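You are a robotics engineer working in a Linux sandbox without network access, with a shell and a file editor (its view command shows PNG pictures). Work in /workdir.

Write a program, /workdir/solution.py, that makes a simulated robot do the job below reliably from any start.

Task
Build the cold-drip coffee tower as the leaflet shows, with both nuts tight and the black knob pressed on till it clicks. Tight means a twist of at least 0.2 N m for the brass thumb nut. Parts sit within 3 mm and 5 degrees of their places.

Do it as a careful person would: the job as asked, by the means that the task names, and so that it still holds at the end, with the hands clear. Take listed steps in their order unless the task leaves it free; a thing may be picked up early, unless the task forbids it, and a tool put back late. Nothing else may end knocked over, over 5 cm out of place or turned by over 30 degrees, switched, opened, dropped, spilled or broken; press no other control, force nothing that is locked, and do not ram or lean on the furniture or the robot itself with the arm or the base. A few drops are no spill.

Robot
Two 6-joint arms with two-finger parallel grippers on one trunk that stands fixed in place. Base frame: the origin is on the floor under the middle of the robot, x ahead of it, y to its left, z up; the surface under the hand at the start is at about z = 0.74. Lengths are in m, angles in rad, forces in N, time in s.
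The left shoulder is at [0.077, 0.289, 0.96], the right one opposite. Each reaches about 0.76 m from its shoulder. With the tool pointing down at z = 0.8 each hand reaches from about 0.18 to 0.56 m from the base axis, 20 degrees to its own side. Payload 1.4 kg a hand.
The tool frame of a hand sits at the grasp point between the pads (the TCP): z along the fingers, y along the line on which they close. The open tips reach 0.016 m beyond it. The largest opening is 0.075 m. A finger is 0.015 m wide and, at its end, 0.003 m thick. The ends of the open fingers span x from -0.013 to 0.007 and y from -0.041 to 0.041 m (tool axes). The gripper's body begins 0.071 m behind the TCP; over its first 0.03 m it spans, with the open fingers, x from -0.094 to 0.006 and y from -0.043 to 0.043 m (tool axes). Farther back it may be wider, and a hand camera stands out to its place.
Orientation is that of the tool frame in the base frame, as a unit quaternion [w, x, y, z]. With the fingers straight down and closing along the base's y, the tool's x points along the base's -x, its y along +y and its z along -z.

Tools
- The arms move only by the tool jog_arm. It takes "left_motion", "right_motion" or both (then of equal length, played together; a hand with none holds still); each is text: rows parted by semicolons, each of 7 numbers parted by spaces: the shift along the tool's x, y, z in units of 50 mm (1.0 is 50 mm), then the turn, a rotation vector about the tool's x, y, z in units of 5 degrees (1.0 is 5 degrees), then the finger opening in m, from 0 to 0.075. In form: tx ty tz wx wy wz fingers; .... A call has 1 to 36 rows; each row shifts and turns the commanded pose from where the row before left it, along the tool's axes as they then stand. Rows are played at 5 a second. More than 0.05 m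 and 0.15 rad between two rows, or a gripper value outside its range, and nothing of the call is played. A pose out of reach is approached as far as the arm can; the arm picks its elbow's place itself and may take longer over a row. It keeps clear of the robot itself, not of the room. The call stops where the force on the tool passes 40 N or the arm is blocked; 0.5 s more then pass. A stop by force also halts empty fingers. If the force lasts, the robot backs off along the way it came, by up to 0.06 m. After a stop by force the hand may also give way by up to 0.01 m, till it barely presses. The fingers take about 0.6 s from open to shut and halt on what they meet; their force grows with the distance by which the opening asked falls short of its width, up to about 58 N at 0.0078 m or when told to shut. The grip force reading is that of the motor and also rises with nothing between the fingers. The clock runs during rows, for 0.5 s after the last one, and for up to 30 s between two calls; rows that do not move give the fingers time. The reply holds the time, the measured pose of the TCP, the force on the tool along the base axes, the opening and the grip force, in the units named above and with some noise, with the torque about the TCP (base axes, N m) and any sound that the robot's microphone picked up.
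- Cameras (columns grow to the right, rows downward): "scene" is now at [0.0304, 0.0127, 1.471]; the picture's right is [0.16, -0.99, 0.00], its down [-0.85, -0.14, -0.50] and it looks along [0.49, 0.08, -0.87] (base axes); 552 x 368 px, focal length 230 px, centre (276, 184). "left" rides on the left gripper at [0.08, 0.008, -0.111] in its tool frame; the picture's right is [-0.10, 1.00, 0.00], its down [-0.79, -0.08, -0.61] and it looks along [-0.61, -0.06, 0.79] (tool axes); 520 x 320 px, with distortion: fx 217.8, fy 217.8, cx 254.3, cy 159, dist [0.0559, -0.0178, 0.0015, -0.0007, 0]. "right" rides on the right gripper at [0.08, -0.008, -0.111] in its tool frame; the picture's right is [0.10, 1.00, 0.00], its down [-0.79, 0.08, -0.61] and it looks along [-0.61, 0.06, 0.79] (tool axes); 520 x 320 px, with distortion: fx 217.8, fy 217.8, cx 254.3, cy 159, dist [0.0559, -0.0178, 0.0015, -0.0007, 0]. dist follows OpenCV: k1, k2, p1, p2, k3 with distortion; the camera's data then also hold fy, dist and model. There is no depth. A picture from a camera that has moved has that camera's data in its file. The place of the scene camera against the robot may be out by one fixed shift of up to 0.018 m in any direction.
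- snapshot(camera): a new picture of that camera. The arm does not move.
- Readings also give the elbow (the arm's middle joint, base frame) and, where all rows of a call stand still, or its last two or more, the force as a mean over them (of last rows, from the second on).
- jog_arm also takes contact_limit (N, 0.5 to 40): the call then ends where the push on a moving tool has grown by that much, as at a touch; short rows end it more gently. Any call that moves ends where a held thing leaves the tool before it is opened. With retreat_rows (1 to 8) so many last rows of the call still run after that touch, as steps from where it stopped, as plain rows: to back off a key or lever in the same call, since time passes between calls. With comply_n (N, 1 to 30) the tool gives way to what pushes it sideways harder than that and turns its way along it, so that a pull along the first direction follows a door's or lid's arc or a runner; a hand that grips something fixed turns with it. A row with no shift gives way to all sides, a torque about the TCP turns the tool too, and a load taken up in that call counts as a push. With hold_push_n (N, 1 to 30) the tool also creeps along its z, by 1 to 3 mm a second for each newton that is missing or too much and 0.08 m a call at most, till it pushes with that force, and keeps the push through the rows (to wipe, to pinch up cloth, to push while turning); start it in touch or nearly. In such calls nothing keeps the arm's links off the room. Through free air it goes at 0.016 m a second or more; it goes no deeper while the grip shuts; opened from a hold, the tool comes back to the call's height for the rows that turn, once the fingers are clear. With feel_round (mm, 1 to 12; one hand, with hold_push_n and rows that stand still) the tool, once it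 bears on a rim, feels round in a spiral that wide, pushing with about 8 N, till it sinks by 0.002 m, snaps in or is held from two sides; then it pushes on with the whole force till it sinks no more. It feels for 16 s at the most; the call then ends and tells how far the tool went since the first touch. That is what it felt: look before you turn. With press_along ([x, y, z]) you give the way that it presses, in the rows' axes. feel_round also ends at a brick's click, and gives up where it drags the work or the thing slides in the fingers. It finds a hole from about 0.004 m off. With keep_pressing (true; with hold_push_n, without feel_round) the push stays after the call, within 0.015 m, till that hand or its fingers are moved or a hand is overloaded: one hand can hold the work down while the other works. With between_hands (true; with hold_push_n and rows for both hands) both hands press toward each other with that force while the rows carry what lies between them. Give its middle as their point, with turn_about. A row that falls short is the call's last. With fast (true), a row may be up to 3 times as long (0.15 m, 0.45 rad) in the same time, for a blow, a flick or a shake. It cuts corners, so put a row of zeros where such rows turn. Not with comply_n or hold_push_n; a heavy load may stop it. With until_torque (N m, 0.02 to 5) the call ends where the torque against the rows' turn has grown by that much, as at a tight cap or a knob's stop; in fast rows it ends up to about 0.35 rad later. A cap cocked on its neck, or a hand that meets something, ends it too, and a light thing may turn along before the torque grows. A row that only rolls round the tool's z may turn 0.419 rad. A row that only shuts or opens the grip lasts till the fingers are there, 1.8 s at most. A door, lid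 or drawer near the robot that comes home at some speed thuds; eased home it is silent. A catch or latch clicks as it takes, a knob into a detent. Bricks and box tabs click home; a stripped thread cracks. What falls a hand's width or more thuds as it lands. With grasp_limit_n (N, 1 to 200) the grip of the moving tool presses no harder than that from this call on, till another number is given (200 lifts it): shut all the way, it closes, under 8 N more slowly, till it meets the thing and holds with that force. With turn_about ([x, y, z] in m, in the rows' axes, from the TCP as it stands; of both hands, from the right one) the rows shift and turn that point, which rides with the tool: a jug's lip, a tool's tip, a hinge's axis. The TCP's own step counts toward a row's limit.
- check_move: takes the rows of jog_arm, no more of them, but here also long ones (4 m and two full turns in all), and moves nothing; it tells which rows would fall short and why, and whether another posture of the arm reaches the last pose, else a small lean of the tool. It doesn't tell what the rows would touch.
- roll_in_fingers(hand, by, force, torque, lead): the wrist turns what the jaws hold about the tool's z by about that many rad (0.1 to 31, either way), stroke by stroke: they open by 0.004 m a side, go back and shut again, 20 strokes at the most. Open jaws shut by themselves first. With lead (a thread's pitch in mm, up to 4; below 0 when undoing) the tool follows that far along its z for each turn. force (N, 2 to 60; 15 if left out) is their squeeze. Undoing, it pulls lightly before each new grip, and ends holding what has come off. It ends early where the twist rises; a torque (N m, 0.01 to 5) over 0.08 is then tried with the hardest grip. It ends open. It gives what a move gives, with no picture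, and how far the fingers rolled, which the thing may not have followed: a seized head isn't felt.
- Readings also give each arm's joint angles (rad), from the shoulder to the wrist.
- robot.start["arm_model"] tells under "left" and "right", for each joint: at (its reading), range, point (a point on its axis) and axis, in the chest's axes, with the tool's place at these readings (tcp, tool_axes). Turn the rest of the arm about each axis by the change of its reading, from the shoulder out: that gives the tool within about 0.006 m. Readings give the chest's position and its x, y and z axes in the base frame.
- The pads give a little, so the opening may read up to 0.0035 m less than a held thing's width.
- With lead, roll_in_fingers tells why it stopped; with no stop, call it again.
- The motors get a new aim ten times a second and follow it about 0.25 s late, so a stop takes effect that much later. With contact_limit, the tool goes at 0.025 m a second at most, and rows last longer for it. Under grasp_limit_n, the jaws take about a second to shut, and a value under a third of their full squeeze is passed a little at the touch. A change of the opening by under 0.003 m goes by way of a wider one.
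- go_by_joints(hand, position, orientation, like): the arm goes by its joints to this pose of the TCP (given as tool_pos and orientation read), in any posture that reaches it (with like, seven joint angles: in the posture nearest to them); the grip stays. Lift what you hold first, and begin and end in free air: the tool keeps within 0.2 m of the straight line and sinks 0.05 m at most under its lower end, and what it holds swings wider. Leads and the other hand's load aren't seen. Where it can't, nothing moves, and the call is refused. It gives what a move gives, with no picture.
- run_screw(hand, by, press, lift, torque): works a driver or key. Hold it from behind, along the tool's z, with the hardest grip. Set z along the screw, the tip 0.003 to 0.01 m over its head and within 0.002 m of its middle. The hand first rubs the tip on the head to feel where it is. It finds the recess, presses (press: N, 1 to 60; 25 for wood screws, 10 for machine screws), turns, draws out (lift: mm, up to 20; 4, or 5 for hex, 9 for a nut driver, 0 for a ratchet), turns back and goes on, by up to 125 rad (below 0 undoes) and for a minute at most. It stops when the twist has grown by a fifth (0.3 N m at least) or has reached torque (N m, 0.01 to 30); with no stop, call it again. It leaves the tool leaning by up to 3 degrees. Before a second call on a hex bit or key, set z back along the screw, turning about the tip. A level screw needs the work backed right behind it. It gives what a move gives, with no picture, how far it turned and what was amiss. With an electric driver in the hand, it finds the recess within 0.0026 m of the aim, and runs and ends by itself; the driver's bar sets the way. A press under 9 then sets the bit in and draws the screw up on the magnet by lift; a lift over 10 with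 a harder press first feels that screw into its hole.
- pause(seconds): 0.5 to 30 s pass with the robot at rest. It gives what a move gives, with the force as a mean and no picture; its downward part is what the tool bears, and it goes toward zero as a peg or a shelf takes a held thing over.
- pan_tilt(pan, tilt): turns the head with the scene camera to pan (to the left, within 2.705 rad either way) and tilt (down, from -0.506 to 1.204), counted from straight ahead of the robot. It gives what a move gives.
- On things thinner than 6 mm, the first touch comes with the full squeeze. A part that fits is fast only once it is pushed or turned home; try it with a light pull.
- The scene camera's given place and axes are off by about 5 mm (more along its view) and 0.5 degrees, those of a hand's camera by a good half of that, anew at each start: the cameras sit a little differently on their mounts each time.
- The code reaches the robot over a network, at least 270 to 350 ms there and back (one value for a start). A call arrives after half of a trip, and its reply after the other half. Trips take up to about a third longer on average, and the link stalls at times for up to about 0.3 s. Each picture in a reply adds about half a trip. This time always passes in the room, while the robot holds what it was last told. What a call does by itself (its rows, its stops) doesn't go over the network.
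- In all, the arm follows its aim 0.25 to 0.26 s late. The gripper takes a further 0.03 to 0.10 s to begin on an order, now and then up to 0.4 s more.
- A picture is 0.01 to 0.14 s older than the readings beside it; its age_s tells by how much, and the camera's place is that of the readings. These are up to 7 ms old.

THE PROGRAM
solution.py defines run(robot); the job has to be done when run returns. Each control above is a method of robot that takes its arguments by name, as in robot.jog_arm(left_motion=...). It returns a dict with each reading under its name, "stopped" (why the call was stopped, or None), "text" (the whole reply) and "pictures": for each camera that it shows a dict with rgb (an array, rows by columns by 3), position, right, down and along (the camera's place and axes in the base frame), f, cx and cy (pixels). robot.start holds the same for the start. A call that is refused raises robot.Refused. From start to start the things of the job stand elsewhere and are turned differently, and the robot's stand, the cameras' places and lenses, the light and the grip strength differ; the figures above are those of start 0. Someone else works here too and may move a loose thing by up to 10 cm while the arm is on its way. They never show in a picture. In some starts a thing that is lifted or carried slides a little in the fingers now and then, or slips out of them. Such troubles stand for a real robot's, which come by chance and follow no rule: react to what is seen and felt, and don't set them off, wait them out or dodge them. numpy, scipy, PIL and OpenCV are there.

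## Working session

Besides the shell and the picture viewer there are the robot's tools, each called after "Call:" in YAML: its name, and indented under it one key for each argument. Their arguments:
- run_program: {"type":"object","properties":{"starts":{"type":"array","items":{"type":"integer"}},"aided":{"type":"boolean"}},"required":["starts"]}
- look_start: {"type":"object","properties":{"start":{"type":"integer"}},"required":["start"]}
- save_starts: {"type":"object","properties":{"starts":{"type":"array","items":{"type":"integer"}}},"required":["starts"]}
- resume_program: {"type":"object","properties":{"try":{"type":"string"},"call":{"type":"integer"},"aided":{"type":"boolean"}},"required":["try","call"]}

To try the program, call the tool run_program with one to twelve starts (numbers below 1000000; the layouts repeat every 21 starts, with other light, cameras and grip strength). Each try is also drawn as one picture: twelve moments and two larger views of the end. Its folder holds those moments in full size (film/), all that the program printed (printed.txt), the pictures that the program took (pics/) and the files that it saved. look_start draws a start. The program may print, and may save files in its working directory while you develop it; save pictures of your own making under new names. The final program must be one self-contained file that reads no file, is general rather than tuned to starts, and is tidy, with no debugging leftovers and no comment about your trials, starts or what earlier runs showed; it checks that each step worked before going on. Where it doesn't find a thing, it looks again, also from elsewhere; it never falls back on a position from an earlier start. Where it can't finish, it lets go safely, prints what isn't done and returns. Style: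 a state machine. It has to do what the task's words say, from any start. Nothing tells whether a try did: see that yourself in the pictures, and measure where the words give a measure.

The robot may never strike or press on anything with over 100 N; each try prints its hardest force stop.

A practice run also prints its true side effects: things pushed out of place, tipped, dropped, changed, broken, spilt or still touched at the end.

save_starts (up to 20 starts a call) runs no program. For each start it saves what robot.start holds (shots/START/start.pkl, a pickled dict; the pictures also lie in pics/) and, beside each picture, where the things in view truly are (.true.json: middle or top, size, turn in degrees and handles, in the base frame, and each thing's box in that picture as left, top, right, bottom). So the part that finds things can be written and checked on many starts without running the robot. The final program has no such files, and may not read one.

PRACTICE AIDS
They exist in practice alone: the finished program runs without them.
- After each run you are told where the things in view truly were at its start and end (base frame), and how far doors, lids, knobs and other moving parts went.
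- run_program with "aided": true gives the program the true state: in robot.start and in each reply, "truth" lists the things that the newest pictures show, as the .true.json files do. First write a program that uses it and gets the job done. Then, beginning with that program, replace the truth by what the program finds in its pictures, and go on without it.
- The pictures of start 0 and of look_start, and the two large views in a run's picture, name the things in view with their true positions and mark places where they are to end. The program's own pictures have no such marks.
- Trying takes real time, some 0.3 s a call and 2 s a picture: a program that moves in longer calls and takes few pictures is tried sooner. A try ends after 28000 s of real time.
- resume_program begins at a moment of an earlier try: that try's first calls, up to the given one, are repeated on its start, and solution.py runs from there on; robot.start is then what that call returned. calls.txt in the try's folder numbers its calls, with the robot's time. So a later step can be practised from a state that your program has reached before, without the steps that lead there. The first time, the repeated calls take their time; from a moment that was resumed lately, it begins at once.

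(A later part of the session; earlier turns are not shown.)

```bash
cd /workdir; cat src/d_view.py src/e_world.py
```

```text
# ---------------------------------------------------------------- pictures

EDGE_BINS = 8


def hidden(X, eye, occluders):
    """Which points lie behind the occluders, a list of (owner, piece, pose)."""
    out = np.zeros(len(X), bool)
    sight, far = unit(X - eye), norm(X - eye)
    for _, piece, pose in occluders:
        centre = pose.p + pose.R @ piece.centre - eye
        ahead = sight @ centre
        near = ~out & (centre @ centre - ahead ** 2 < piece.bound ** 2) & (abs(ahead - far / 2) < far / 2 + piece.bound)
        if near.any():
            out[near] = piece.hides(pose.inward(X[near]), pose.inward(eye))
    return out


class View:
    """One picture with its lens, its gradients, and the camera's pose as best known."""

    def __init__(self, camera, picture):
        self.camera, self.rgb = camera, picture["rgb"]
        self.focal, self.centre = picture["f"], np.array([picture["cx"], picture["cy"]]) - 0.5
        self.dist = np.array(picture.get("dist", np.zeros(5)))
        axes = np.array([picture["right"], picture["down"], picture["along"]]).T
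        self.given = self.pose = Pose(picture["position"], Rotation.from_matrix(axes).as_matrix())
        self.height, self.width = self.rgb.shape[:2]
        image = self.rgb.astype(np.float32) @ np.float32([[0.4, 0.6, 0.3], [0.6, -0.6, 0.3], [0.2, 0, -0.6]])
        image = cv2.GaussianBlur(image, (0, 0), 0.6)
        self.gx, self.gy = cv2.Scharr(image, -1, 1, 0, scale=1 / 32), cv2.Scharr(image, -1, 0, 1, scale=1 / 32)
        self.faint = 1.2 + 2 * np.percentile(norm(self.gx[::3, ::3]), 35)
        self.maps = {}
        self.occluders, self.posture = [], None

    def project(self, X):
        Y = self.pose.inward(X)
        depth = np.maximum(Y[..., 2], 1e-3)
        x, y = Y[..., 0] / depth, Y[..., 1] / depth
        r2 = np.minimum(x * x + y * y, 3)
        k1, k2, p1, p2, _ = self.dist
        s = 1 + k1 * r2 + k2 * r2 * r2
        return np.stack([x * s + 2 * p1 * x * y + p2 * (r2 + 2 * x * x),
                         y * s + 2 * p2 * x * y + p1 * (r2 + 2 * y * y)], -1) * self.focal + self.centre

    def pixel_jacobian(self, X):
        Y = self.pose.inward(X)
        J = np.zeros((len(X), 2, 3))
        J[:, 0, 0] = J[:, 1, 1] = self.focal / Y[:, 2]
        J[:, :, 2] = -self.focal * Y[:, :2] / Y[:, 2:] ** 2
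        return J @ self.pose.R.T

    def shows(self, X, rim=3):
        uv = self.project(X)
        return ((uv > rim) & (uv < [self.width - 1 - rim, self.height - 1 - rim])).all(-1) & (
            self.pose.inward(X)[..., 2] > 0.025)

    def normals(self, X, tangent):
        along = unit(self.project(X + tangent * 1e-4) - self.project(X))
        return np.stack([-along[..., 1], along[..., 0]], -1)

    def pixels(self, uv):
        """Row and column of the nearest pixel inside the picture."""
        return (np.clip(uv[..., 1] + 0.5, 0, self.height - 1).astype(np.intp),
                np.clip(uv[..., 0] + 0.5, 0, self.width - 1).astype(np.intp))

    def nearest_edge(self, uv, normal, reach):
        """Offset along each normal to the likeliest edge within about reach pixels, and how clear that edge is."""
        steps = np.arange(-int(5 * reach) - 3, int(5 * reach) + 4) * 0.5
        line = uv[:, None] + steps[:, None] * normal[:, None]
        aside = np.c_[-normal[:, 1], normal[:, 0]][:, None]
        spots = np.vstack([line - aside, line, line + aside]).astype(np.float32)
        gx, gy = (cv2.remap(g, spots, None, cv2.INTER_CUBIC, borderMode=cv2.BORDER_REPLICATE)
                  .reshape(3, len(uv), -1, 3).mean(0) for g in (self.gx, self.gy))
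        nx, ny = normal[:, 0, None, None], normal[:, 1, None, None]
        across, along = norm(gx * nx + gy * ny), norm(gy * nx - gx * ny)
        middle = across[:, 2:-2]
        peak = (middle >= across[:, 1:-3]) & (middle > across[:, 3:-1]) & (along[:, 2:-2] < 0.5 * middle + 0.5)
        clear = middle ** 2 / (middle ** 2 + self.faint ** 2)
        score = peak * clear * middle ** 0.3 * np.exp(-0.5 * (steps[2:-2] / reach) ** 2)
        i, j = np.arange(len(uv)), score.argmax(1)
        a, b, c = across[i, j + 1], across[i, j + 2], across[i, j + 3]
        found = score[i, j] > 0
        offset = steps[j + 2] + 0.25 * (a - c) / np.minimum(a - 2 * b + c, -1e-6)
        return np.where(found, offset, 0), np.where(found, clear[i, j], 0)

    def edge_map(self, blur):
        """For each edge direction, about 1 on an edge and below 0 amid clutter."""
        if not self.maps:
            xx, yy, xy = (np.einsum("ijk,ijk->ij", a, b) for a, b in ((self.gx, self.gx), (self.gy, self.gy),
                                                                      (self.gx, self.gy)))
            power = np.sqrt((xx - yy) ** 2 + 4 * xy ** 2)
            angle, size = np.arctan2(2 * xy, xx - yy) / 2, np.sqrt(power)
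            dx, dy = (np.int16(16 * size * f(angle)) for f in (np.cos, np.sin))
            rows, columns = np.nonzero(cv2.Canny(dx, dy, 8 * self.faint, 8 * self.faint, L2gradient=True))
            clear = power[rows, columns] / (power[rows, columns] + 2 * self.faint ** 2)
            off = wrap(angle[rows, columns] - np.arange(EDGE_BINS)[:, None] * np.pi / EDGE_BINS, np.pi)
            self.maps[0] = np.zeros((EDGE_BINS, self.height, self.width), np.float32)
            self.maps[0][:, rows, columns] = clear * np.exp(-0.5 * (off / 0.3) ** 2)
        if blur not in self.maps:
            near = [np.minimum(cv2.GaussianBlur(layer, (0, 0), blur) * 2.5 * blur, 1) for layer in self.maps[0]]
            self.maps[blur] = np.array([layer - cv2.blur(layer, (int(6 * blur) + 9,) * 2) for layer in near])
        return self.maps[blur]

    def edge_support(self, uv, normal, blur):
        bins = np.round(np.arctan2(normal[..., 1], normal[..., 0]) / np.pi * EDGE_BINS).astype(int) % EDGE_BINS
        return self.edge_map(blur)[(bins, *self.pixels(uv))]

    def hidden(self, X, skip=()):
        return hidden(X, self.pose.p, [entry for entry in self.occluders if entry[0] not in skip])

    def outline(self, pieces, pose, spacing=3.0):
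        """The pieces' outline in their own frame, with points about spacing pixels apart."""
        eye = pose.inward(self.pose.p)
        step = spacing * max(norm(eye), 0.08) / self.focal
        return tuple(np.concatenate(column) for column in zip(*(piece.edges(eye, step) for piece in pieces)))


# ---------------------------------------------------------------- the estimate of robot and parts

ORIGIN = np.array([0.4, 0.1, 0.85])
Q_MIDDLE = np.array([0.3, 0.2, 1.9, 0.7, 1.57, 0.0])
LOCAL_ERROR = 1.0e-3
ARM_SPREAD = np.concatenate([
    [0.035] * 6,                                # zero of each joint
    [0.005] * 6,                                # sag for each N m of load
    [0.006] * 6,                                # scale of each joint
    [0.002, 0.001, 0.001, 0.001, 0.002, 0.002],  # play
    [LOCAL_ERROR] * 6,                          # what is left, alike in nearby postures
    [0.004] * 3, [0.008, 0.008, 0.001],         # the arm's foot
    [0.0025] * 3, [0.004] * 3])                 # the camera's mount
ARM_SIZE = len(ARM_SPREAD)
LOCAL, FOOT, MOUNT = slice(24, 30), slice(30, 36), slice(36, 42)
SCENE_SPREAD = [0.012] * 3 + [0.008] * 3
BODY_SLOTS = 24


def spread(flat, height, tilt, yaw):
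    return np.array([flat, flat, height, tilt, tilt, yaw])


def twist_map(R, point):
    """Turns a shift and a turn about point, both along the axes R, into a twist about ORIGIN."""
    return np.block([[R, np.cross(point - ORIGIN, R.T).T], [np.zeros((3, 3)), R]])


class Body:
    """A part with its pose in the frame of its parent: the room (None), another body or a hand."""

    def __init__(self, kind, pieces, slot=None, parent=None, pose=Pose()):
        self.kind, self.pieces, self.slot, self.parent, self.pose = kind, pieces, slot, parent, pose
        self.known, self.built = slot is None, False
        self.round = kind not in ("base", "shelf", "rack", "leaflet")


class Joints:
    """One arm's newest readings."""

    def __init__(self, hand):
        self.q, self.play, self.opening, self.mount = None, np.zeros(6), 0.075, None
        self.fingers = [Body("finger", finger_pieces(side, "slider" if side == SIDE[hand] else "plain"), parent=hand)
                        for side in (1, -1)]
        self.palm = Body("palm", hand_pieces(hand), parent=hand)

    def set_opening(self, opening):
        self.opening = opening
        for side, finger in zip((1, -1), self.fingers):
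            finger.pose = Pose((0, side * opening / 2, 0))


class Sighting:
    """The visible outline of one body in one view."""

    def __init__(self, world, view, body):
        self.body, self.view = body, view
        pose = world.pose(body)
        X, tangent, normal = view.outline(body.pieces, pose)
        placed = pose.outward(X + 3e-4 * normal)
        keep = view.shows(placed)
        keep[keep] = ~view.hidden(placed[keep], world.seen_through(body, view))
        self.X, self.tangent = X[keep], tangent[keep]
        self.share = keep.mean() if len(keep) else 0
        self.fit = 0.0

    def place(self, world):
        pose = world.pose(self.body)
        X = pose.outward(self.X)
        self.uv, self.normal = self.view.project(X), self.view.normals(X, self.tangent @ pose.R.T)
        J = self.view.pixel_jacobian(X)
        self.motion = np.concatenate([J, np.cross((X - ORIGIN)[:, None], J)], 2)
        return self

    def relate(self, world):
        """Adds how body and camera move against each other with each entry of the state."""
        self.relative = world.twist(self.body) - world.camera_twist(self.view)
        return self.place(world)

    def measure(self, reach):
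        """Information on the twist between body and camera, less what a slightly wrong shape could explain."""
        offset, clear = self.view.nearest_edge(self.uv, self.normal, reach)
        self.fit = float(np.mean(np.minimum(1.5 * clear, 1) * np.exp(-0.5 * (offset / 0.8) ** 2)))
        weight = clear / (1 + (offset / (0.6 * reach)) ** 2) ** 2 / 0.5 ** 2
        rows = np.einsum("ni,nij->nj", self.normal, self.motion)
        outward = np.sign(((self.uv - self.uv.mean(0)) * self.normal).sum(1))
        rows = np.c_[rows, 0.12 * self.normal, 0.2 * outward, 0.12 * MM * rows[:, :3]]
        A, b = rows.T @ (rows * weight[:, None]), rows.T @ (weight * offset)
        gain = A[:6, 6:] @ np.linalg.inv(A[6:, 6:] + np.eye(6))
        return A[:6, :6] - gain @ A[6:, :6], b[:6] - gain @ b[6:]


class World:
    """An iterated Kalman filter over both arms' errors, the cameras' mounts and the poses of the parts."""

    def __init__(self, start):
        self.rng = np.random.default_rng(0)
        self.offset = {"left": 0, "right": ARM_SIZE, "scene": 2 * ARM_SIZE}
        self.x = np.zeros(2 * ARM_SIZE + 6)
        self.P = np.diag(np.r_[ARM_SPREAD, ARM_SPREAD, SCENE_SPREAD, np.full(6 * BODY_SLOTS, 1e-6)] ** 2)
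        self.bodies, self.table = [], None
        self.arms = {hand: Joints(hand) for hand in SIDE}
        self.read(start)
        for hand, arm in self.arms.items():
            arm.mount = forward(hand, arm.q).inverse() @ View(hand, start["pictures"][hand]).given

    # -- readings

    def read(self, reply):
        for hand, arm in self.arms.items():
            q = np.delete(reply[hand + "_joint angles"], 2)
            tool = forward(hand, q)
            J = jacobian(hand, q, tool.p)[:3]
            miss = np.array(reply[hand + "_tool_pos"]) - tool.p
            self.move_joints(hand, q + J.T @ np.linalg.solve(J @ J.T + 0.01 * np.eye(3), miss))
            arm.set_opening(reply[hand + "_opening"])

    def move_joints(self, hand, q):
        arm = self.arms[hand]
        step = 0 * q if arm.q is None else q - arm.q
        arm.q, arm.play = q, np.clip(arm.play + step / 0.003, -1, 1)
        way = norm(step)
        self.fade(hand, np.exp(-way / 0.4 - min(way, 0.01) * 5))

    def fade(self, hand, keep):
        """Lets the arm's local error forget its past."""
        i = np.arange(ARM_SIZE)[LOCAL] + self.offset[hand]
        self.x[i] *= keep
        self.P[i] *= keep
        self.P[:, i] *= keep
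        self.P[i, i] += (1 - keep ** 2) * LOCAL_ERROR ** 2

    # -- poses

    def errors(self, hand):
        return self.x[self.offset[hand]:self.offset[hand] + ARM_SIZE]

    def joint_terms(self, hand, q):
        return np.stack([1 + 0 * q, gravity_torque(hand, q), q - Q_MIDDLE, self.arms[hand].play + 0 * q, 1 + 0 * q], -2)

    def joint_error(self, hand, q):
        return (self.joint_terms(hand, q) * self.errors(hand)[:30].reshape(5, 6)).sum(-2)

    def foot(self, hand):
        shift, R = self.errors(hand)[FOOT][:3], rot(self.errors(hand)[FOOT][3:])
        return Pose(shoulder(hand) + shift - R @ shoulder(hand), R)

    def tool(self, hand, q=None):
        """Where the tool truly is at these readings."""
        q = self.arms[hand].q if q is None else q
        return self.foot(hand) @ forward(hand, q + self.joint_error(hand, q))

    def readings_for(self, hand, tool):
        """The joint readings at which the tool is truly at this pose."""
        true = inverse(hand, self.foot(hand).inverse() @ tool)
        return true - self.joint_error(hand, true - self.errors(hand)[:6])

    def pose(self, frame):
        if frame is None:
            return Pose()
        return self.tool(frame) if isinstance(frame, str) else self.pose(frame.parent) @ frame.pose

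    def twist(self, frame):
        """How the frame moves with each entry of the state."""
        if frame is None:
            return np.zeros((6, len(self.P)))
        if isinstance(frame, str):
            T, q, at = self.twist(None), self.arms[frame].q, self.offset[frame]
            T[:, at:at + 30] = np.hstack([jacobian(frame, q + self.joint_error(frame, q), ORIGIN) * term
                                          for term in self.joint_terms(frame, q)])
            T[:, at + 30:at + 36] = twist_map(np.eye(3), shoulder(frame))
            return T
        T = self.twist(frame.parent)
        if frame.slot is not None:
            T[:, frame.slot:frame.slot + 6] = twist_map(self.pose(frame.parent).R, self.pose(frame).p)
        return T

    def camera_pose(self, camera, given=None):
        if camera == "scene":
            return Pose(given.p + self.x[-6:-3], rot(self.x[-3:]) @ given.R)
        return self.tool(camera) @ self.mount(camera)

    def mount(self, hand):
        error, nominal = self.errors(hand)[MOUNT], self.arms[hand].mount
        return Pose(nominal.p + error[:3], rot(error[3:]) @ nominal.R)

    def camera_twist(self, view):
        scene = view.camera == "scene"
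        T, at = self.twist(None if scene else view.camera), self.offset[view.camera] + (0 if scene else MOUNT.start)
        T[:, at:at + 6] = twist_map(np.eye(3) if scene else self.tool(view.camera).R, view.pose.p)
        return T

    def doubt(self, body, other, point):
        """Standard deviations along the room's axes of a point on one frame against another frame."""
        rows = np.c_[np.eye(3), np.cross(np.eye(3), point - ORIGIN).T] @ (self.twist(body) - self.twist(other))
        return np.sqrt(np.diag(rows @ self.P @ rows.T))

    # -- parts

    def add(self, kind):
        self.bodies.append(Body(kind, SHAPES[kind], len(self.x) + 6 * len(self.bodies)))
        return self.bodies[-1]

    def put(self, body, parent, pose, sigma):
        """Forgets where the body was and starts it anew."""
        body.parent, body.pose, body.known = parent, pose, True
        i = slice(body.slot, body.slot + 6)
        self.P[i] = self.P[:, i] = 0
        self.P[i, i] = np.diag(np.square(sigma))

    def loosen(self, body, sigma):
        """Allows for the body having moved by about sigma."""
        i = np.arange(body.slot, body.slot + 6)
        self.P[i, i] += np.square(sigma)

    def save(self):
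        return self.x.copy(), self.P.copy(), [(body.parent, body.pose, body.known) for body in self.bodies]

    def restore(self, saved):
        self.x, self.P = saved[0].copy(), saved[1].copy()
        for body, state in zip(self.bodies, saved[2]):
            body.parent, body.pose, body.known = state

    def of_kind(self, kind):
        return [body for body in self.bodies if body.kind == kind]

    def present(self):
        return [body for body in self.bodies
                if body.known and (not isinstance(body.parent, Body) or body.parent.known)]

    def seen_through(self, body, view):
        """The bodies that do not cover this one."""
        if body.kind == "finger":
            return [*self.arms[view.camera].fingers, self.arms[view.camera].palm]
        return [other for other in self.bodies if (body.kind, other.kind) in (("filter", "amber"), ("needle", "flask"))]

    def robot_pieces(self, hand):
        arm = self.arms[hand]
        out = [(hand, Limb(*limb), self.foot(hand)) for limb in arm_limbs(hand, arm.q + self.joint_error(hand, arm.q))]
        return out + self.pieces(arm.fingers + [arm.palm])

    def pieces(self, bodies):
        poses = [self.pose(body) for body in bodies]
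        return [(body, piece, pose) for body, pose in zip(bodies, poses) for piece in body.pieces if piece.solid]

    def stage(self, view):
        """Gives the view its camera's pose and all that can cover something in it."""
        view.pose = self.camera_pose(view.camera, view.given)
        view.occluders = [(None, PLATE, Pose())] + self.pieces(self.present())
        for hand in SIDE:
            pieces = self.robot_pieces(hand)
            view.occluders += [entry for entry in pieces if hand != view.camera or not isinstance(entry[1], Limb)]

    def restage(self, view):
        """The same for a view that was taken before the arms last moved."""
        now = self.posture()
        self.set_posture(view.posture)
        self.stage(view)
        self.set_posture(now)

    def posture(self):
        return {hand: (arm.q, arm.opening) for hand, arm in self.arms.items()}

    def set_posture(self, posture):
        for hand, (q, opening) in posture.items():
            self.arms[hand].q = q
            self.arms[hand].set_opening(opening)

    def view(self, camera, picture):
        """A view of a new picture, whose camera data give the joints more finely than the readings do."""
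        view = View(camera, picture)
        if camera in SIDE:
            self.move_joints(camera, inverse(camera, view.given @ self.arms[camera].mount.inverse()))
        view.posture = self.posture()
        return view

    # -- fitting a picture

    def nudge(self, step, view):
        self.x += step[:len(self.x)]
        for body in self.bodies:
            own = step[body.slot:body.slot + 6]
            body.pose = Pose(body.pose.p + own[:3], rot(own[3:]) @ body.pose.R)
        view.pose = self.camera_pose(view.camera, view.given)

    def sightings(self, view, only=None):
        self.stage(view)
        bodies = only or self.present() + self.bare_fingers(view.camera)
        found = [Sighting(self, view, body) for body in bodies if self.in_front(view, body)]
        return [sighting for sighting in found if len(sighting.X) >= 10]

    def bare_fingers(self, camera):
        """The fingers show where the camera sits on the hand, when they are well open and empty."""
        bare = camera in SIDE and self.arms[camera].opening > 0.06 and all(b.parent != camera for b in self.bodies)
        return self.arms[camera].fingers if bare else []

    def in_front(self, view, body):
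        x, y, z = view.pose.inward(self.pose(body).p)
        room = 0.25 if body.kind in ("base", "leaflet") else 0.12
        return z > -room / 2 and abs(x) < 1.3 * z + 1.5 * room and abs(y) < 0.9 * z + 1.5 * room

    def search(self, view, sightings, root):
        """Tries many states along the directions that blur these outlines most.

        root is a square root of the covariance. Returns the best step, and root without those directions.
        """
        for sighting in sightings:
            sighting.relate(self)
        count = sum(len(sighting.X) for sighting in sightings)
        every = count // 350 + 1
        motion = np.vstack([s.motion[::every].reshape(-1, 6) @ (s.relative @ root) for s in sightings])
        _, size, ways = np.linalg.svd(motion, full_matrices=False)
        size = size / np.sqrt(len(motion) / 2)
        if size[0] < 0.9:
            return np.zeros(len(root)), root
        ways = ways[:min(7, (size > 0.5).sum())]
        size, motion = size[:len(ways)], (motion @ ways.T).astype(np.float32)
        uv, normal = (np.vstack([getattr(s, name)[::every] for s in sightings]) for name in ("uv", "normal"))
        best, width = np.zeros((1, len(ways))), np.ones(len(ways))
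        for blur in (4.0, 2.0, 2.0, 1.0, 1.0)[0 if size[0] > 6 else 1 if size[0] > 2 else 3:]:
            tries = best[self.rng.integers(len(best), size=900)] + self.rng.normal(size=(900, len(ways))) * width
            tries = np.vstack([best, tries])
            moved = uv.astype(np.float32) + (tries.astype(np.float32) @ motion.T).reshape(len(tries), -1, 2)
            score = 60 * view.edge_support(moved, normal, blur).mean(1) - 0.5 * (tries ** 2).sum(1)
            best, width = tries[np.argsort(-score)[:12]], np.minimum(0.6 * width, 0.9 * blur / size)
        return root @ ways.T @ best[0], root - root @ ways.T @ ways

    def see(self, view, only=None):
        """Corrects the state by one picture, and tells for each body in sight how well its outline fits."""
        total, root = np.zeros(len(self.P)), np.linalg.cholesky(self.P + 1e-13 * np.eye(len(self.P)))
        sightings = self.sightings(view, only)
        groups = [[s for s in sightings if s.body.kind == "finger"],
                  [s for s in sightings if s.body.kind != "finger" and s.body.parent not in SIDE]]
        for group in groups + [[s] for s in sorted(sightings, key=lambda s: -len(s.X)) if len(s.X) >= 20]:
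            if group:
                step, root = self.search(view, group, root)
                self.nudge(step, view)
                total += step
        if total.any():
            sightings = self.sightings(view, only)
        for reach, least in ((1.6, 0), (1.2, 0), (1.0, 0.3), (1.0, 0.4)):
            A, b = np.zeros_like(self.P), np.zeros(len(self.P))
            for sighting in sightings:
                sighting.relate(self)
                information, pull = sighting.measure(reach)
                if sighting.fit >= least:
                    A += sighting.relative.T @ information @ sighting.relative
                    b += sighting.relative.T @ pull
            posterior = np.linalg.solve(np.eye(len(A)) + self.P @ A, self.P)
            step = posterior @ (b + A @ total) - total
            self.nudge(step, view)
            total += step
        self.P = (posterior + posterior.T) / 2
        self.stage(view)
        return {sighting.body: sighting for sighting in sightings}
```

```bash
cd /workdir; cat src/f_find.py; cat dev/st.py dev/lg.py dev/an8.py dev/t5.py dev/t9.py dev/why.py dev/show.py
```

```text
# ---------------------------------------------------------------- finding parts on the table

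def ring(radius, height, count=10):
    return [(radius * np.cos(a), radius * np.sin(a), height) for a in np.arange(count) * 2 * np.pi / count]


def lattice(xs, ys, height):
    return [(x, y, height) for x in xs for y in ys]


# Mean and spread of brightness, red against green and blue against green, all relative to the table's green.
COLOURS = {
    "green": ((0, 0, 0), (0.35, 0.04, 0.035)), "paper": ((0.55, 0.15, 0.04), (0.25, 0.04, 0.04)),
    "walnut": ((-0.31, 0.31, -0.02), (0.2, 0.07, 0.05)), "cherry": ((-0.24, 0.43, -0.11), (0.28, 0.08, 0.08)),
    "birch": ((0.16, 0.29, -0.19), (0.3, 0.06, 0.06)), "cork": ((0.02, 0.37, -0.29), (0.2, 0.04, 0.05)),
    "brass": ((0.08, 0.33, -0.48), (0.3, 0.06, 0.19)), "black": ((-0.6, 0.14, 0.09), (0.22, 0.05, 0.04)),
    "amber": ((-0.16, 0.48, -0.29), (0.2, 0.11, 0.11)), "blue": ((0.05, -0.11, 0.31), (0.25, 0.08, 0.09)),
    "glass": ((0.18, -0.01, 0.05), (0.2, 0.04, 0.025)), "white": ((0.58, 0.13, 0.06), (0.16, 0.03, 0.025)),
    "steel": ((0.32, 0.1, 0.09), (0.18, 0.03, 0.025)), "ceramic": ((0.4, 0.16, 0.01), (0.2, 0.03, 0.025)),
}
# Where each part shows which colour, in the order in which the parts are sought.
PROBES = {
    "leaflet": [("paper", [(x, 0.577 * z, z) for x in range(-200, 201, 25) for z in (12, 60, 130)]),
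                ("green", lattice((-250, -240, -230, -220, 220, 230, 240, 250), (-5, 10), 0))],
    "base": [("walnut", lattice((-72, -48, 48, 72), (-38, -20, 20, 38), 18) + ring(18, 18, 4)), ("brass", ring(33, 22))],
    "rack": [("birch", lattice((-35, 0, 40, 68), (-36, 0, 36), 8)),
             ("cherry", [(x, y, z) for x, y in PEGS for z in (45, 70, 92)])],
    "shelf": [("walnut", lattice((-70, -48, -26, 26, 48, 70), (-22, 22), 9) + lattice((-44, -30, 30, 44), (0,), 9))],
    "flask": [("blue", ring(20, 30) + ring(20, 62))],
    "amber": [("amber", ring(17, 28) + ring(17, 54))],
    "cork": [("cork", ring(24, 9) + ring(11, 9, 5))],
    "lid": [("cherry", ring(24, 11) + ring(14, 11, 5))],
    "funnel": [("white", ring(23, 13))],
    "dish": [("steel", ring(20, 12))],
    "filter": [("ceramic", ring(16, 5))],
    "collar": [("black", ring(20, 14))],
    "nut": [("brass", ring(9, 11))],
    "knob": [("black", ring(6, 11, 5) + ring(6, 21, 5))],
    "carafe": [("glass", ring(20, 14) + ring(20, 44))],
}
GRID = 0.003
GRID_X, GRID_Y = np.arange(0.12, 0.84, GRID), np.arange(-0.36, 0.63, GRID)


def grid_points(height):
    return np.stack(np.broadcast_arrays(GRID_X[:, None], GRID_Y, TABLE_Z + height), -1)


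class Tones:
    """A view's colours against the table's green, where no known thing covers the table."""

    def __init__(self, view):
        self.view, self.spots, self.likeness = view, {}, {}
        columns, rows = np.meshgrid(np.arange(1, view.width, 3.0), np.arange(1, view.height, 3.0))
        lens = np.array([[view.focal, 0, view.centre[0]], [0, view.focal, view.centre[1]], [0, 0, 1]])
        rays = cv2.undistortPoints(np.stack([columns, rows], -1).reshape(-1, 1, 2), lens, view.dist)[:, 0]
        rays = np.c_[rays, np.ones(len(rays))] @ view.pose.R.T
        self.ground = view.pose.p + rays * ((TABLE_Z - view.pose.p[2]) / np.minimum(rays[:, 2:], -0.2))
        self.coarse = columns.shape
        self.mask()
        light = np.log(view.rgb.astype(np.float32) + 12)
        tones = light @ np.float32([[1 / 3, 1, 0], [1 / 3, -1, -1], [1 / 3, 0, 1]])
        middle = (abs(self.ground[:, :2] - [0.42, 0.15]) < [0.2, 0.3]).all(1)
        sample = tones[1::3, 1::3].reshape(-1, 3)[middle & (self.free[1::3, 1::3].ravel() > 0)]
        self.usable = len(sample) > 300
        if self.usable:
            greenness = -sample[:, 1] - 0.5 * sample[:, 2]
            self.tones = tones - np.median(sample[greenness > np.percentile(greenness, 55)], axis=0)

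    def mask(self):
        covered = self.view.hidden(self.ground).reshape(self.coarse).astype(np.uint8)
        covered = cv2.resize(cv2.dilate(covered, np.ones((2, 2))), None, fx=3, fy=3, interpolation=cv2.INTER_NEAREST)
        self.free = np.ones((self.view.height, self.view.width), np.float32)
        self.free[:len(covered), :covered.shape[1]] -= covered[:self.view.height, :self.view.width]

    def on_grid(self, colour, height):
        """How like the colour the grid's points at this height look, and which of them are in plain sight."""
        if colour not in self.likeness:
            mean, sigma = np.float32(COLOURS[colour])
            self.likeness[colour] = np.exp(-0.5 * (((self.tones - mean) / sigma) ** 2).sum(2))
        if height not in self.spots:
            X = grid_points(height * MM)
            self.spots[height] = np.where(self.view.shows(X)[..., None], self.view.project(X), -9).astype(np.float32)
        return np.stack([cv2.remap(layer, self.spots[height], None, cv2.INTER_LINEAR)
                         for layer in (self.likeness[colour] * self.free, self.free)], -1)


class Table:
    """The green table's rectangle; a wall rises from its left edge."""

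    def __init__(self, green):
        green = cv2.morphologyEx(green.astype(np.uint8), cv2.MORPH_OPEN, np.ones((3, 3)))
        _, labels, stats, _ = cv2.connectedComponentsWithStats(cv2.dilate(green, np.ones((11, 11))))
        cells = grid_points(0)[(labels == 1 + stats[1:, 4].argmax()) & (green > 0), :2]
        centre, size, angle = cv2.minAreaRect(cells.astype(np.float32))
        quarter = round(angle / 90)
        self.pose, self.half = standing(*centre, (angle - 90 * quarter) * DEG), np.roll(size, quarter) / 2

    def inside(self, X):
        return (self.half - abs(self.pose.inward(X)[..., :2])).min(-1)

    def wall_gap(self, X):
        return self.half[1] - self.pose.inward(X)[..., 1]


class Finder:
    """Seeks parts that stand on the table in some views: by colour over a grid, then by their outlines."""

    def __init__(self, world, views):
        self.world, self.views = world, views
        for view in views:
            world.restage(view)
        self.tones = [tones for tones in map(Tones, views) if tones.usable]

    def seen(self, colour, height):
        return sum((tones.on_grid(colour, height) for tones in self.tones),
                   np.zeros((len(GRID_X), len(GRID_Y), 2), np.float32))

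    def table(self):
        green = self.seen("green", 0)
        return Table(green[..., 0] > 0.15 + 0.3 * green[..., 1])

    def colour_peaks(self, kind, allowed, count):
        groups = [(self.seen(colour, z), np.array([p for p in points if p[2] == z]) * MM)
                  for colour, points in PROBES[kind] for z in {p[2] for p in points}]
        yaws = {"base": np.arange(0, 180, 10), "shelf": np.arange(0, 180, 10), "rack": np.arange(0, 360, 12),
                "leaflet": np.arange(-120, -59, 4)}.get(kind, np.zeros(1)) * DEG
        scores = []
        for yaw in yaws:
            total, probes = 0, 0
            for layer, points in groups:
                padded = np.pad(layer, ((90, 90), (90, 90), (0, 0)))
                for i, j in 90 + np.round(points @ turn(2, yaw).T / GRID).astype(int)[:, :2]:
                    total, probes = total + padded[i:i + len(GRID_X), j:j + len(GRID_Y)], probes + 1
            scores.append(total[..., 0] / (total[..., 1] + 0.25 * probes))
        score, best = np.max(scores, 0) * allowed, np.argmax(scores, 0)
        peaks = []
        while len(peaks) < count and score.max() > max([0.15] + [0.5 * peak for peak, _ in peaks]):
            i, j = np.unravel_index(score.argmax(), score.shape)
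            peaks.append((score[i, j], standing(GRID_X[i], GRID_Y[j], yaws[best[i, j]])))
            score[max(i - 4, 0):i + 5, max(j - 4, 0):j + 5] = 0
        return peaks

    def sightings(self, family):
        found = []
        for view in self.views:
            others, view.occluders = view.occluders, view.occluders + self.world.pieces(family)
            found += [Sighting(self.world, view, body) for body in family if self.world.in_front(view, body)]
            view.occluders = others
        return [sighting.place(self.world) for sighting in found if len(sighting.X) >= 8]

    def outline_fit(self, family, pose):
        """Shifts and turns the pose to where the outline fits best; gives the fit and that pose."""
        body = family[0]
        body.parent, body.pose = None, pose
        reach = 0.02 if body.kind == "leaflet" else 0.008
        swing = 0 if body.round else 0.06 if body.kind == "leaflet" else 0.12
        sightings = self.sightings(family)
        if not sightings:
            return 0, pose
        best = np.zeros(3)
        for blur, width in ((2.0, 1), (1.0, 0.35), (1.0, 0.12)):
            tries = best + self.world.rng.uniform(-1, 1, (300 if swing else 120, 3)) * [reach, reach, swing] * width
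            twists = (twist_map(np.eye(3), pose.p)[:, [0, 1, 5]] @ tries.T).astype(np.float32)
            score = 0
            for s in sightings:
                every = len(s.X) // 60 + 1
                moved = s.uv[::every] + np.moveaxis(s.motion[::every] @ twists, 2, 0)
                score = score + s.view.edge_support(moved, s.normal[::every], blur).sum(1)
            best = tries[np.argmax(score)]
        body.pose = standing(*(pose.p[:2] + best[:2]), pose.yaw + best[2])
        for sighting in sightings:
            sighting.place(self.world).measure(1.0)
        weights = np.array([min(len(s.X), 40) * s.share for s in sightings])
        return weights @ [s.fit for s in sightings] / (weights.sum() + 2), body.pose

    def find(self, body, allowed):
        """Puts the body where it is found among the allowed cells of the grid; tells whether it was."""
        family = [body] + [other for other in self.world.bodies if other.parent is body and other.known]
        before, allowed = (body.parent, body.pose), allowed.copy()
        for other in self.world.present():
            if other.parent is None:
                near = norm(grid_points(0) - other.pose.p) < other.pieces[0].bound + 0.03
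                X = other.pose.inward(grid_points(0.003)[near])
                allowed[near] &= np.min([piece.distance(X) for piece in other.pieces if piece.solid], 0) > 0.01
        tried = []
        for colour, pose in self.colour_peaks(body.kind, allowed, 5):
            for quarter in range(4 if body.kind == "rack" else 1):
                fit, found = self.outline_fit(family, standing(*pose.p[:2], pose.yaw + quarter * np.pi / 2))
                tried.append((fit * np.sqrt(colour), fit, colour, found))
        body.parent, body.pose = before
        score, fit, colour, pose = max(tried, key=lambda entry: entry[0], default=(0, 0, 0, None))
        self.log = ["%.2f %.2f %.2f" % t[:3] for t in sorted(tried, key=lambda t: -t[0])[:3]]
        if score < 0.2:
            return False
        self.world.put(body, None, pose, spread(0.01, 2e-4, 1e-3, 1e-3 if body.round else 0.05))
        for view in self.views:
            view.occluders = view.occluders + self.world.pieces(family)
        for tones in self.tones:
            tones.mask()
        return True
"""offline loading of state dumps"""
import S,pickle,glob,time
from S import *
np.set_printoptions(precision=2,suppress=True,linewidth=200)
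def load(run,call,state='*'):
    path=sorted(glob.glob('/workdir/runs/%s*/state/%04d_%s.pkl'%(run,call,state)))[0]
    class U(pickle.Unpickler):
        def persistent_load(s,i): return {'c':vars(S),'s':SHAPES,'g':GRIPS}[i[0]][i[1]]
    b=U(open(path,'rb')).load()
    return b
"""lg.py RUN [lo hi]: compact log"""
import sys,glob,re
d=sorted(glob.glob('/workdir/runs/%s*'%sys.argv[1]))
lo,hi=(int(x) for x in (sys.argv[2:4] if len(sys.argv)>3 else (0,99999)))
for r in d:
    print('==',r.split('/')[-1]);L=[l.rstrip() for l in open(r+'/log.txt') if l[0].isdigit() or 'Trouble' in l or 'Error' in l];out=[]
    L=[l for l in L if not l[0].isdigit() or lo<=int(l.split()[0])<=hi]
    for i,l in enumerate(L):
        w=l.split();k=w[2] if len(w)>2 else ''
        if k in('align','grasp') and i+1<len(L) and L[i+1].split()[2:3]==[k]: n=globals().get('n',0)+1;continue
        l=re.sub(r'\[\s*','[',re.sub(r'\s*\]',']',re.sub(r'\s+',' ',l)))
        if k=='align': l=l[:l.rindex('[')]
        if k in('align','grasp'): l+=' x%d'%(globals().get('n',0)+1);n=0
        out.append(l[:150] if k=='PLAN' or not l[0].isdigit() else ' '+l.split(' ',2)[2][:150])
    print(''.join(('\n' if o[0]!=' ' else ';')+o for o in out))
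import glob,sys
from S import *
np.set_printoptions(precision=1,suppress=True,linewidth=200)
for f in sorted(glob.glob('../runs/%s*/drive.txt'%sys.argv[1])):
  for hand in SIDE:
    A=[];y=[];prev=None;F=Friction(hand);js=[];T=[]
    for l in open(f):
        t=l.split();v=np.array(t[5:],float)
        if t[3]!=hand: continue
        q=v[18:];mv=abs(q-prev) if prev is not None else np.ones(6);prev=q
        Ji=np.linalg.inv(jacobian(hand,q,np.array([.35,0,.9])))
        for j in range(6):
            if v[j] and mv[j]>.025:
                A.append(np.r_[np.eye(6)[j],np.eye(6)[j]*v[j]*F.drag(q)[j],Ji[j],Ji[j]*(float(t[0])/400-.5)]);y.append(v[6+j]);js.append(j)
    A,y,js=np.array(A),np.array(y),np.array(js)
    if len(y)<100: continue
    for n in (12,18,24):
        x=np.linalg.solve(A[:,:n].T@A[:,:n]+.05*np.eye(n),A[:,:n].T@y);r=y-A[:,:n]@x
        print(f[8:19],hand,len(y),'res',np.array([r[js==j].std() for j in range(6)]),x[:6],x[6:12] if n==12 else x[12:])
from viz import *
import sys,t3
def world(s):
    w=pickle.load(open(f'../tmp/w{s}.pkl','rb'));fresh=World(data.survey(s)[0][2])
    for h in SIDE: w.arms[h].fingers,w.arms[h].palm=fresh.arms[h].fingers,fresh.arms[h].palm
    for b in w.bodies: b.pieces=SHAPES[b.kind]
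    return w
if __name__=='__main__':
  for s in map(int,sys.argv[1:]):
    w=world(s);base=w.of_kind('base')[0];out=[];t=time.time()
    for job in leaflet_jobs():
        seat=w.pose(base)@Pose(job.place);C=[b for b in w.of_kind(job.kind) if not b.built]
        P=sorted([p for b in C for p in plans(w,b,job.grip,seat,job.entry)],key=lambda p:p.cost)
        b=P[0].body if P else C[0];w.put(b,base,Pose(job.place),spread(1e-3,1e-3,.01,.01));b.built=True
        out.append(job.kind[:4]+(':%s%d %.1f+%.1f'%(P[0].hand[0],*P[0].note) if P else ':NONE'))
    print(s,'%.0fs'%(time.time()-t),' '.join(out),flush=True)
from t5 import *
for s in map(int,sys.argv[1:]):
    w=world(s);base=w.of_kind('base')[0];out=[]
    for job in leaflet_jobs()[:3]:
        seat=w.pose(base)@Pose(job.place);b=w.of_kind(job.kind)[0]
        P=plans(w,b,job.grip,seat,job.entry)
        w.put(b,base,Pose(job.place),spread(1e-3,1e-3,.01,.01));b.built=True
        out.append(job.kind[:4]+':'+' '.join('%s%d/%.0f %.1f+%.1f'%(p.hand[0],p.note[0],wrap(p.leave_yaw-seat.yaw-np.pi/2,np.pi)/DEG,*p.note[1:]) for p in P[:2]))
    print(s,' | '.join(out),flush=True)
from st import *
def why(room,P,hand,lim=0.006):
    for nm in ('tips','back','load'):
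        if getattr(hand,nm) is None: continue
        for o in room.obstacles+[(p,Pose(),0.008) for p in TRUNK]:
            g=room.cloud_gap(P,getattr(hand,nm),[o],False)
            if g.min()<lim: print(nm,type(o[0]).__name__,o[2],o[1].p+o[1].R@o[0].centre,g/MM)
    q=room.world.readings_for(room.hand,P)
    print('limb',room.limb_gap(q)/MM,'joint',joint_room(q),q)
"""show.py RUN [k] n1 n2 ... : overlays of the pictures taken at those calls"""
import sys,glob,pickle,cv2,numpy as np
d=sorted(glob.glob('/workdir/runs/%s*'%sys.argv[1]))[-1];args=sys.argv[2:];raw='raw' in args;crop=[a[2:] for a in args if a.startswith('c=')];args=[a for a in args if a[0].isdigit()]
F=sorted(glob.glob(d+'/see/*.pkl'));num=lambda f:int(f.split('/')[-1][:4]);fs=[]
for a in args:
    lo,hi=(a.split('-')*2)[:2] if '-' not in a else a.split('-');fs+=[f for f in F if int(lo)<=num(f)<=int(hi)]
ims=[]
for f in fs:
    cam,png,dots=pickle.load(open(f,'rb'));im=cv2.imdecode(png,1)[:,:,::-1];H,W=im.shape[:2];sg=1 if cam=='scene' else -1
    if crop:
        P=[p for (k,_),(p,fit) in dots.items() if k==crop[0]]
        if not P: continue
        p=max(P,key=len);c=(p.min(0)+p.max(0))/2;h=max(np.ptp(p,axis=0).max()/2*1.25+8,30);size=(400,400);s=200/h
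    else: k=1.5 if len(fs)<=4 else 1;size=(int(520*k),int(320*k));s=k;c=np.array([W,H])/2-.5
    M=np.array([[sg*s,0,size[0]/2-sg*s*c[0]],[0,sg*s,size[1]/2-sg*s*c[1]]])
    im=cv2.warpAffine(im,M,size,flags=cv2.INTER_CUBIC);im=(255*(im/255.)**.75).astype(np.uint8)
    if not raw:
        for (k,_),(p,fit) in dots.items():
            for x,y in p@M[:,:2].T+M[:,2]: cv2.circle(im,(int(round(x)),int(round(y))),1 if s>2.5 else 0,(0,0,255) if fit>=.4 else (255,0,255),-1)
    cv2.putText(im,'%d %s'%(num(f),cam),(4,16),0,.55,(0,255,255),2);ims.append(im)
cols=min(len(ims),4 if crop else 2 if len(fs)<=4 else 3)
while len(ims)%cols: ims.append(ims[0]*0)
cv2.imwrite('/workdir/tmp/a.png',np.vstack([np.hstack(ims[i:i+cols]) for i in range(0,len(ims),cols)]))
```

View /workdir/start0/pics/000_scene.png

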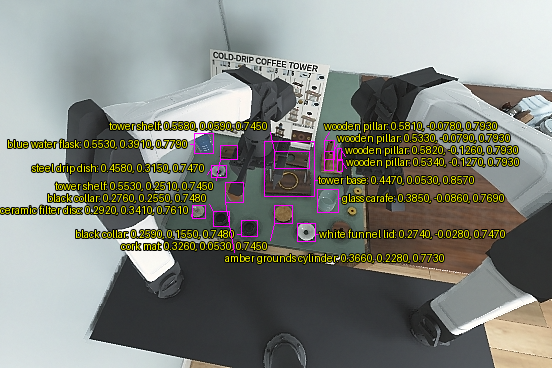

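```bash
cd /workdir; ls -t tmp | head -60; cat dev/leaf.py; ls runs
```

```text
o1.txt
o2.txt
a.png
scan.pkl
b.png
s0.png
w9.pkl
s10.png
w19.pkl
w8.pkl
w18.pkl
w7.pkl
w17.pkl
w6.pkl
w16.pkl
w5.pkl
w15.pkl
w4.pkl
w14.pkl
w3.pkl
w13.pkl
w2.pkl
w12.pkl
w1.pkl
w11.pkl
w0.pkl
w10.pkl
s11.png
s1.png
v18.pkl
v15.pkl
v12.pkl
v9.pkl
v6.pkl
v3.pkl
v0.pkl
kin0.py
c.png
from viz import *
from scipy.optimize import least_squares
def load(s):
    out=[]
    for cam,rgb,p,R,f,c,d in pickle.load(open(f'../tmp/v{s}.pkl','rb')):
        v=View(cam,dict(rgb=rgb,f=f,cx=c[0]+.5,cy=c[1]+.5,dist=d,right=R[:,0],down=R[:,1],along=R[:,2],position=p));out.append(v)
    return out
def corners(x):
    X,Y,yaw,W,dy,h,z0=x
    return standing(X,Y,yaw).outward(np.array([[-W/2,dy,h],[W/2,dy,h],[W/2,0,z0],[-W/2,0,z0]]))
ims=[]
for s,uv in ((0,[(229,10),(372,36),(349,143),(218,121)]),(3,[(251,13),(376,33),(344,130),(243,98)]),(9,[(199,7),(342,13),(331,117),(206,108)])):
    V=load(s);sc=V[2]
    r=least_squares(lambda x:np.r_[(sc.project(corners(x))-uv).ravel(),x[6]*1e4],[.65,.15,-1.57,.38,.15,.25,0]);x=r.x;print(x*1e3,r.cost)
    for reach in (4,3,2,1.5,1.2,1,1):
        C=corners(x);t=np.linspace(.05,.95,30)[:,None];M=[]
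        pts=lambda C:np.vstack([C[i]*(1-t)+C[(i+1)%4]*t for i in range(4)])
        X=pts(C);T=np.repeat(unit(np.roll(C,-1,0)-C),30,0)
        for v in V:
            k=v.shows(X);
            if k.sum()<5: continue
            u=v.project(X[k]);n=v.normals(X[k],T[k]);off,cl=v.nearest_edge(u,n,reach);M.append((v,k,u+n*off[:,None],n,cl))
        x=least_squares(lambda x:np.concatenate([((v.project(pts(corners(x))[k])-u)*n).sum(1)*cl for v,k,u,n,cl in M]),x,loss='cauchy',f_scale=.4*reach,x_scale=.01).x
    print(x*1e3)
    for v in (V[2],V[1],V[4]):
        im=v.rgb[:,:,::-1].copy()
        for p in v.project(X[v.shows(X)]): cv2.circle(im,(int(p[0]+.5),int(p[1]+.5)),0,(0,0,255),-1)
        ims.append(im)
sheet(ims,3)
002_start1
003_start0
004_start0
005_start0
006_start0
006_start1
006_start2
007_start21
007_start22
007_start23
007_start24
007_start25
007_start26
007_start27
007_start28
007_start29
007_start30
007_start31
007_start32
008_start33
008_start34
008_start35
008_start36
008_start37
008_start38
008_start39
008_start40
009_start0
010_start0
011_start0
012_start21
012_start22
012_start23
012_start24
013_start0
013_start22
013_start23
013_start24
014_start24
015_start22
015_start23
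015_start24
016_start23
016_start24
017_start22
017_start23
017_start24
018_start22
018_start23
018_start25
018_start28
019_start23
020_start21
020_start23
020_start25
020_start28
021_start21
021_start22
021_start23
021_start25
```

```bash
cd /workdir; for r in 002_start1 003_start0 004_start0 005_start0; do echo $r; ls runs/$r runs/$r/pics | head -40 | tr '\n' ' '; echo; done; cat shots/0/pics/000_scene.true.json | head -c 3000
```

```text
002_start1
runs/002_start1: pics  runs/002_start1/pics: 000_left.json 000_left.png 000_right.json 000_right.png 000_scene.json 000_scene.png 
003_start0
runs/003_start0: calls.txt film film.png pics printed.txt solution.py  runs/003_start0/pics: 000_left.json 000_left.png 000_right.json 000_right.png 000_scene.json 000_scene.png 004_left.json 004_left.png 006_scene.json 006_scene.png 008_left.json 008_left.png 011_left.json 011_left.png 013_left.json 013_left.png 015_left.json 015_left.png 018_left.json 018_left.png 020_left.json 020_left.png 022_left.json 022_left.png 025_left.json 025_left.png 027_left.json 027_left.png 029_left.json 029_left.png 032_left.json 
004_start0
runs/004_start0: calls.txt film film.png pics printed.txt rec.pkl solution.py  runs/004_start0/pics: 000_left.json 000_left.png 000_right.json 000_right.png 000_scene.json 000_scene.png 002_left.json 002_left.png 004_left.json 004_left.png 007_left.json 007_left.png 009_left.json 009_left.png 012_left.json 012_left.png 014_left.json 014_left.png 016_left.json 016_left.png 019_left.json 019_left.png 021_left.json 021_left.png 024_left.json 024_left.png 026_left.json 026_left.png 028_left.json 028_left.png 
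005_start0
runs/005_start0: calls.txt film film.png pics printed.txt rec.pkl solution.py  runs/005_start0/pics: 000_left.json 000_left.png 000_right.json 000_right.png 000_scene.json 000_scene.png 003_left.json 003_left.png 006_left.json 006_left.png 008_left.json 008_left.png 010_left.json 010_left.png 013_left.json 013_left.png 015_left.json 015_left.png 018_left.json 018_left.png 020_left.json 020_left.png 022_left.json 022_left.png 025_left.json 025_left.png 027_left.json 027_left.png 029_left.json 029_left.png 
{"time_s": 0.0, "things": [{"name": "tower base", "centre": [0.447, 0.053, 0.857], "size": [0.164, 0.096, 0.234], "yaw": -84.0, "tilt": 0, "foot_top_z": [0.74, 0.974], "box": [264, 141, 314, 196]}, {"name": "cork mat", "centre": [0.326, 0.053, 0.745], "size": [0.06, 0.06, 0.01], "yaw": 98.0, "tilt": 0, "foot_top_z": [0.74, 0.75], "box": [274, 205, 292, 223]}, {"name": "glass carafe", "centre": [0.385, -0.086, 0.769], "size": [0.058, 0.058, 0.058], "yaw": 160.0, "tilt": 0, "foot_top_z": [0.74, 0.798], "box": [317, 189, 338, 212]}, {"name": "white funnel lid", "centre": [0.274, -0.028, 0.747], "size": [0.058, 0.058, 0.015], "yaw": -94.0, "tilt": 0, "foot_top_z": [0.74, 0.755], "box": [297, 223, 315, 241]}, {"name": "wooden pillar", "centre": [0.533, -0.079, 0.793], "size": [0.018, 0.018, 0.09], "yaw": -89.0, "tilt": 0, "foot_top_z": [0.748, 0.838], "box": [324, 151, 333, 170]}, {"name": "wooden pillar", "centre": [0.534, -0.127, 0.793], "size": [0.018, 0.018, 0.09], "yaw": -89.0, "tilt": 0, "foot_top_z": [0.748, 0.838], "box": [337, 159, 342, 171]}, {"name": "wooden pillar", "centre": [0.581, -0.078, 0.793], "size": [0.018, 0.018, 0.09], "yaw": -89.0, "tilt": 0, "foot_top_z": [0.748, 0.838], "box": [324, 140, 334, 159]}, {"name": "wooden pillar", "centre": [0.582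, -0.126, 0.793], "size": [0.018, 0.018, 0.09], "yaw": -89.0, "tilt": 0, "foot_top_z": [0.748, 0.838], "box": [337, 148, 341, 160]}, {"name": "tower shelf", "centre": [0.558, 0.059, 0.745], "size": [0.152, 0.058, 0.01], "yaw": -94.0, "tilt": 0, "foot_top_z": [0.74, 0.75], "box": [274, 151, 309, 168]}, {"name": "black collar", "centre": [0.259, 0.155, 0.748], "size": [0.05, 0.05, 0.016], "yaw": -44.0, "tilt": 0, "foot_top_z": [0.74, 0.756], "box": [241, 220, 257, 236]}, {"name": "tower shelf", "centre": [0.553, 0.251, 0.745], "size": [0.152, 0.058, 0.01], "yaw": -89.0, "tilt": 0, "foot_top_z": [0.74, 0.75], "box": [220, 145, 237, 159]}, {"name": "black collar", "centre": [0.276, 0.255, 0.748], "size": [0.05, 0.05, 0.016], "yaw": -110.0, "tilt": 0, "foot_top_z": [0.74, 0.756], "box": [213, 211, 229, 226]}, {"name": "amber grounds cylinder", "centre": [0.366, 0.228, 0.773], "size": [0.052, 0.052, 0.066], "yaw": 26.0, "tilt": 0, "foot_top_z": [0.74, 0.806], "box": [225, 182, 243, 202]}, {"name": "ceramic filter disc", "centre": [0.292, 0.341, 0.761], "size": [0.043, 0.043, 0.043], "yaw": 8.0, "tilt": 0, "foot_top_z": [0.74, 0.783], "box": [192, 205, 205, 218]}, {"name": "steel drip dish", "centre": [0.458, 0.315, 0.747], "size": [0.052, 0.052, 0.014], "yaw": 67.0, "tilt": 0, "foot_top_z": [0.74, 0.754], "box": [211, 165, 226, 177]}, {"name": "blue water flask", "centre": [0.553, 0.391, 0.779], "size": [0.058, 0.058, 0.078], "yaw": 3.0, "tilt": 0, "foot_top_z": [0.74, 0.818], "box": [194, 133, 213, 153]}]}
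```

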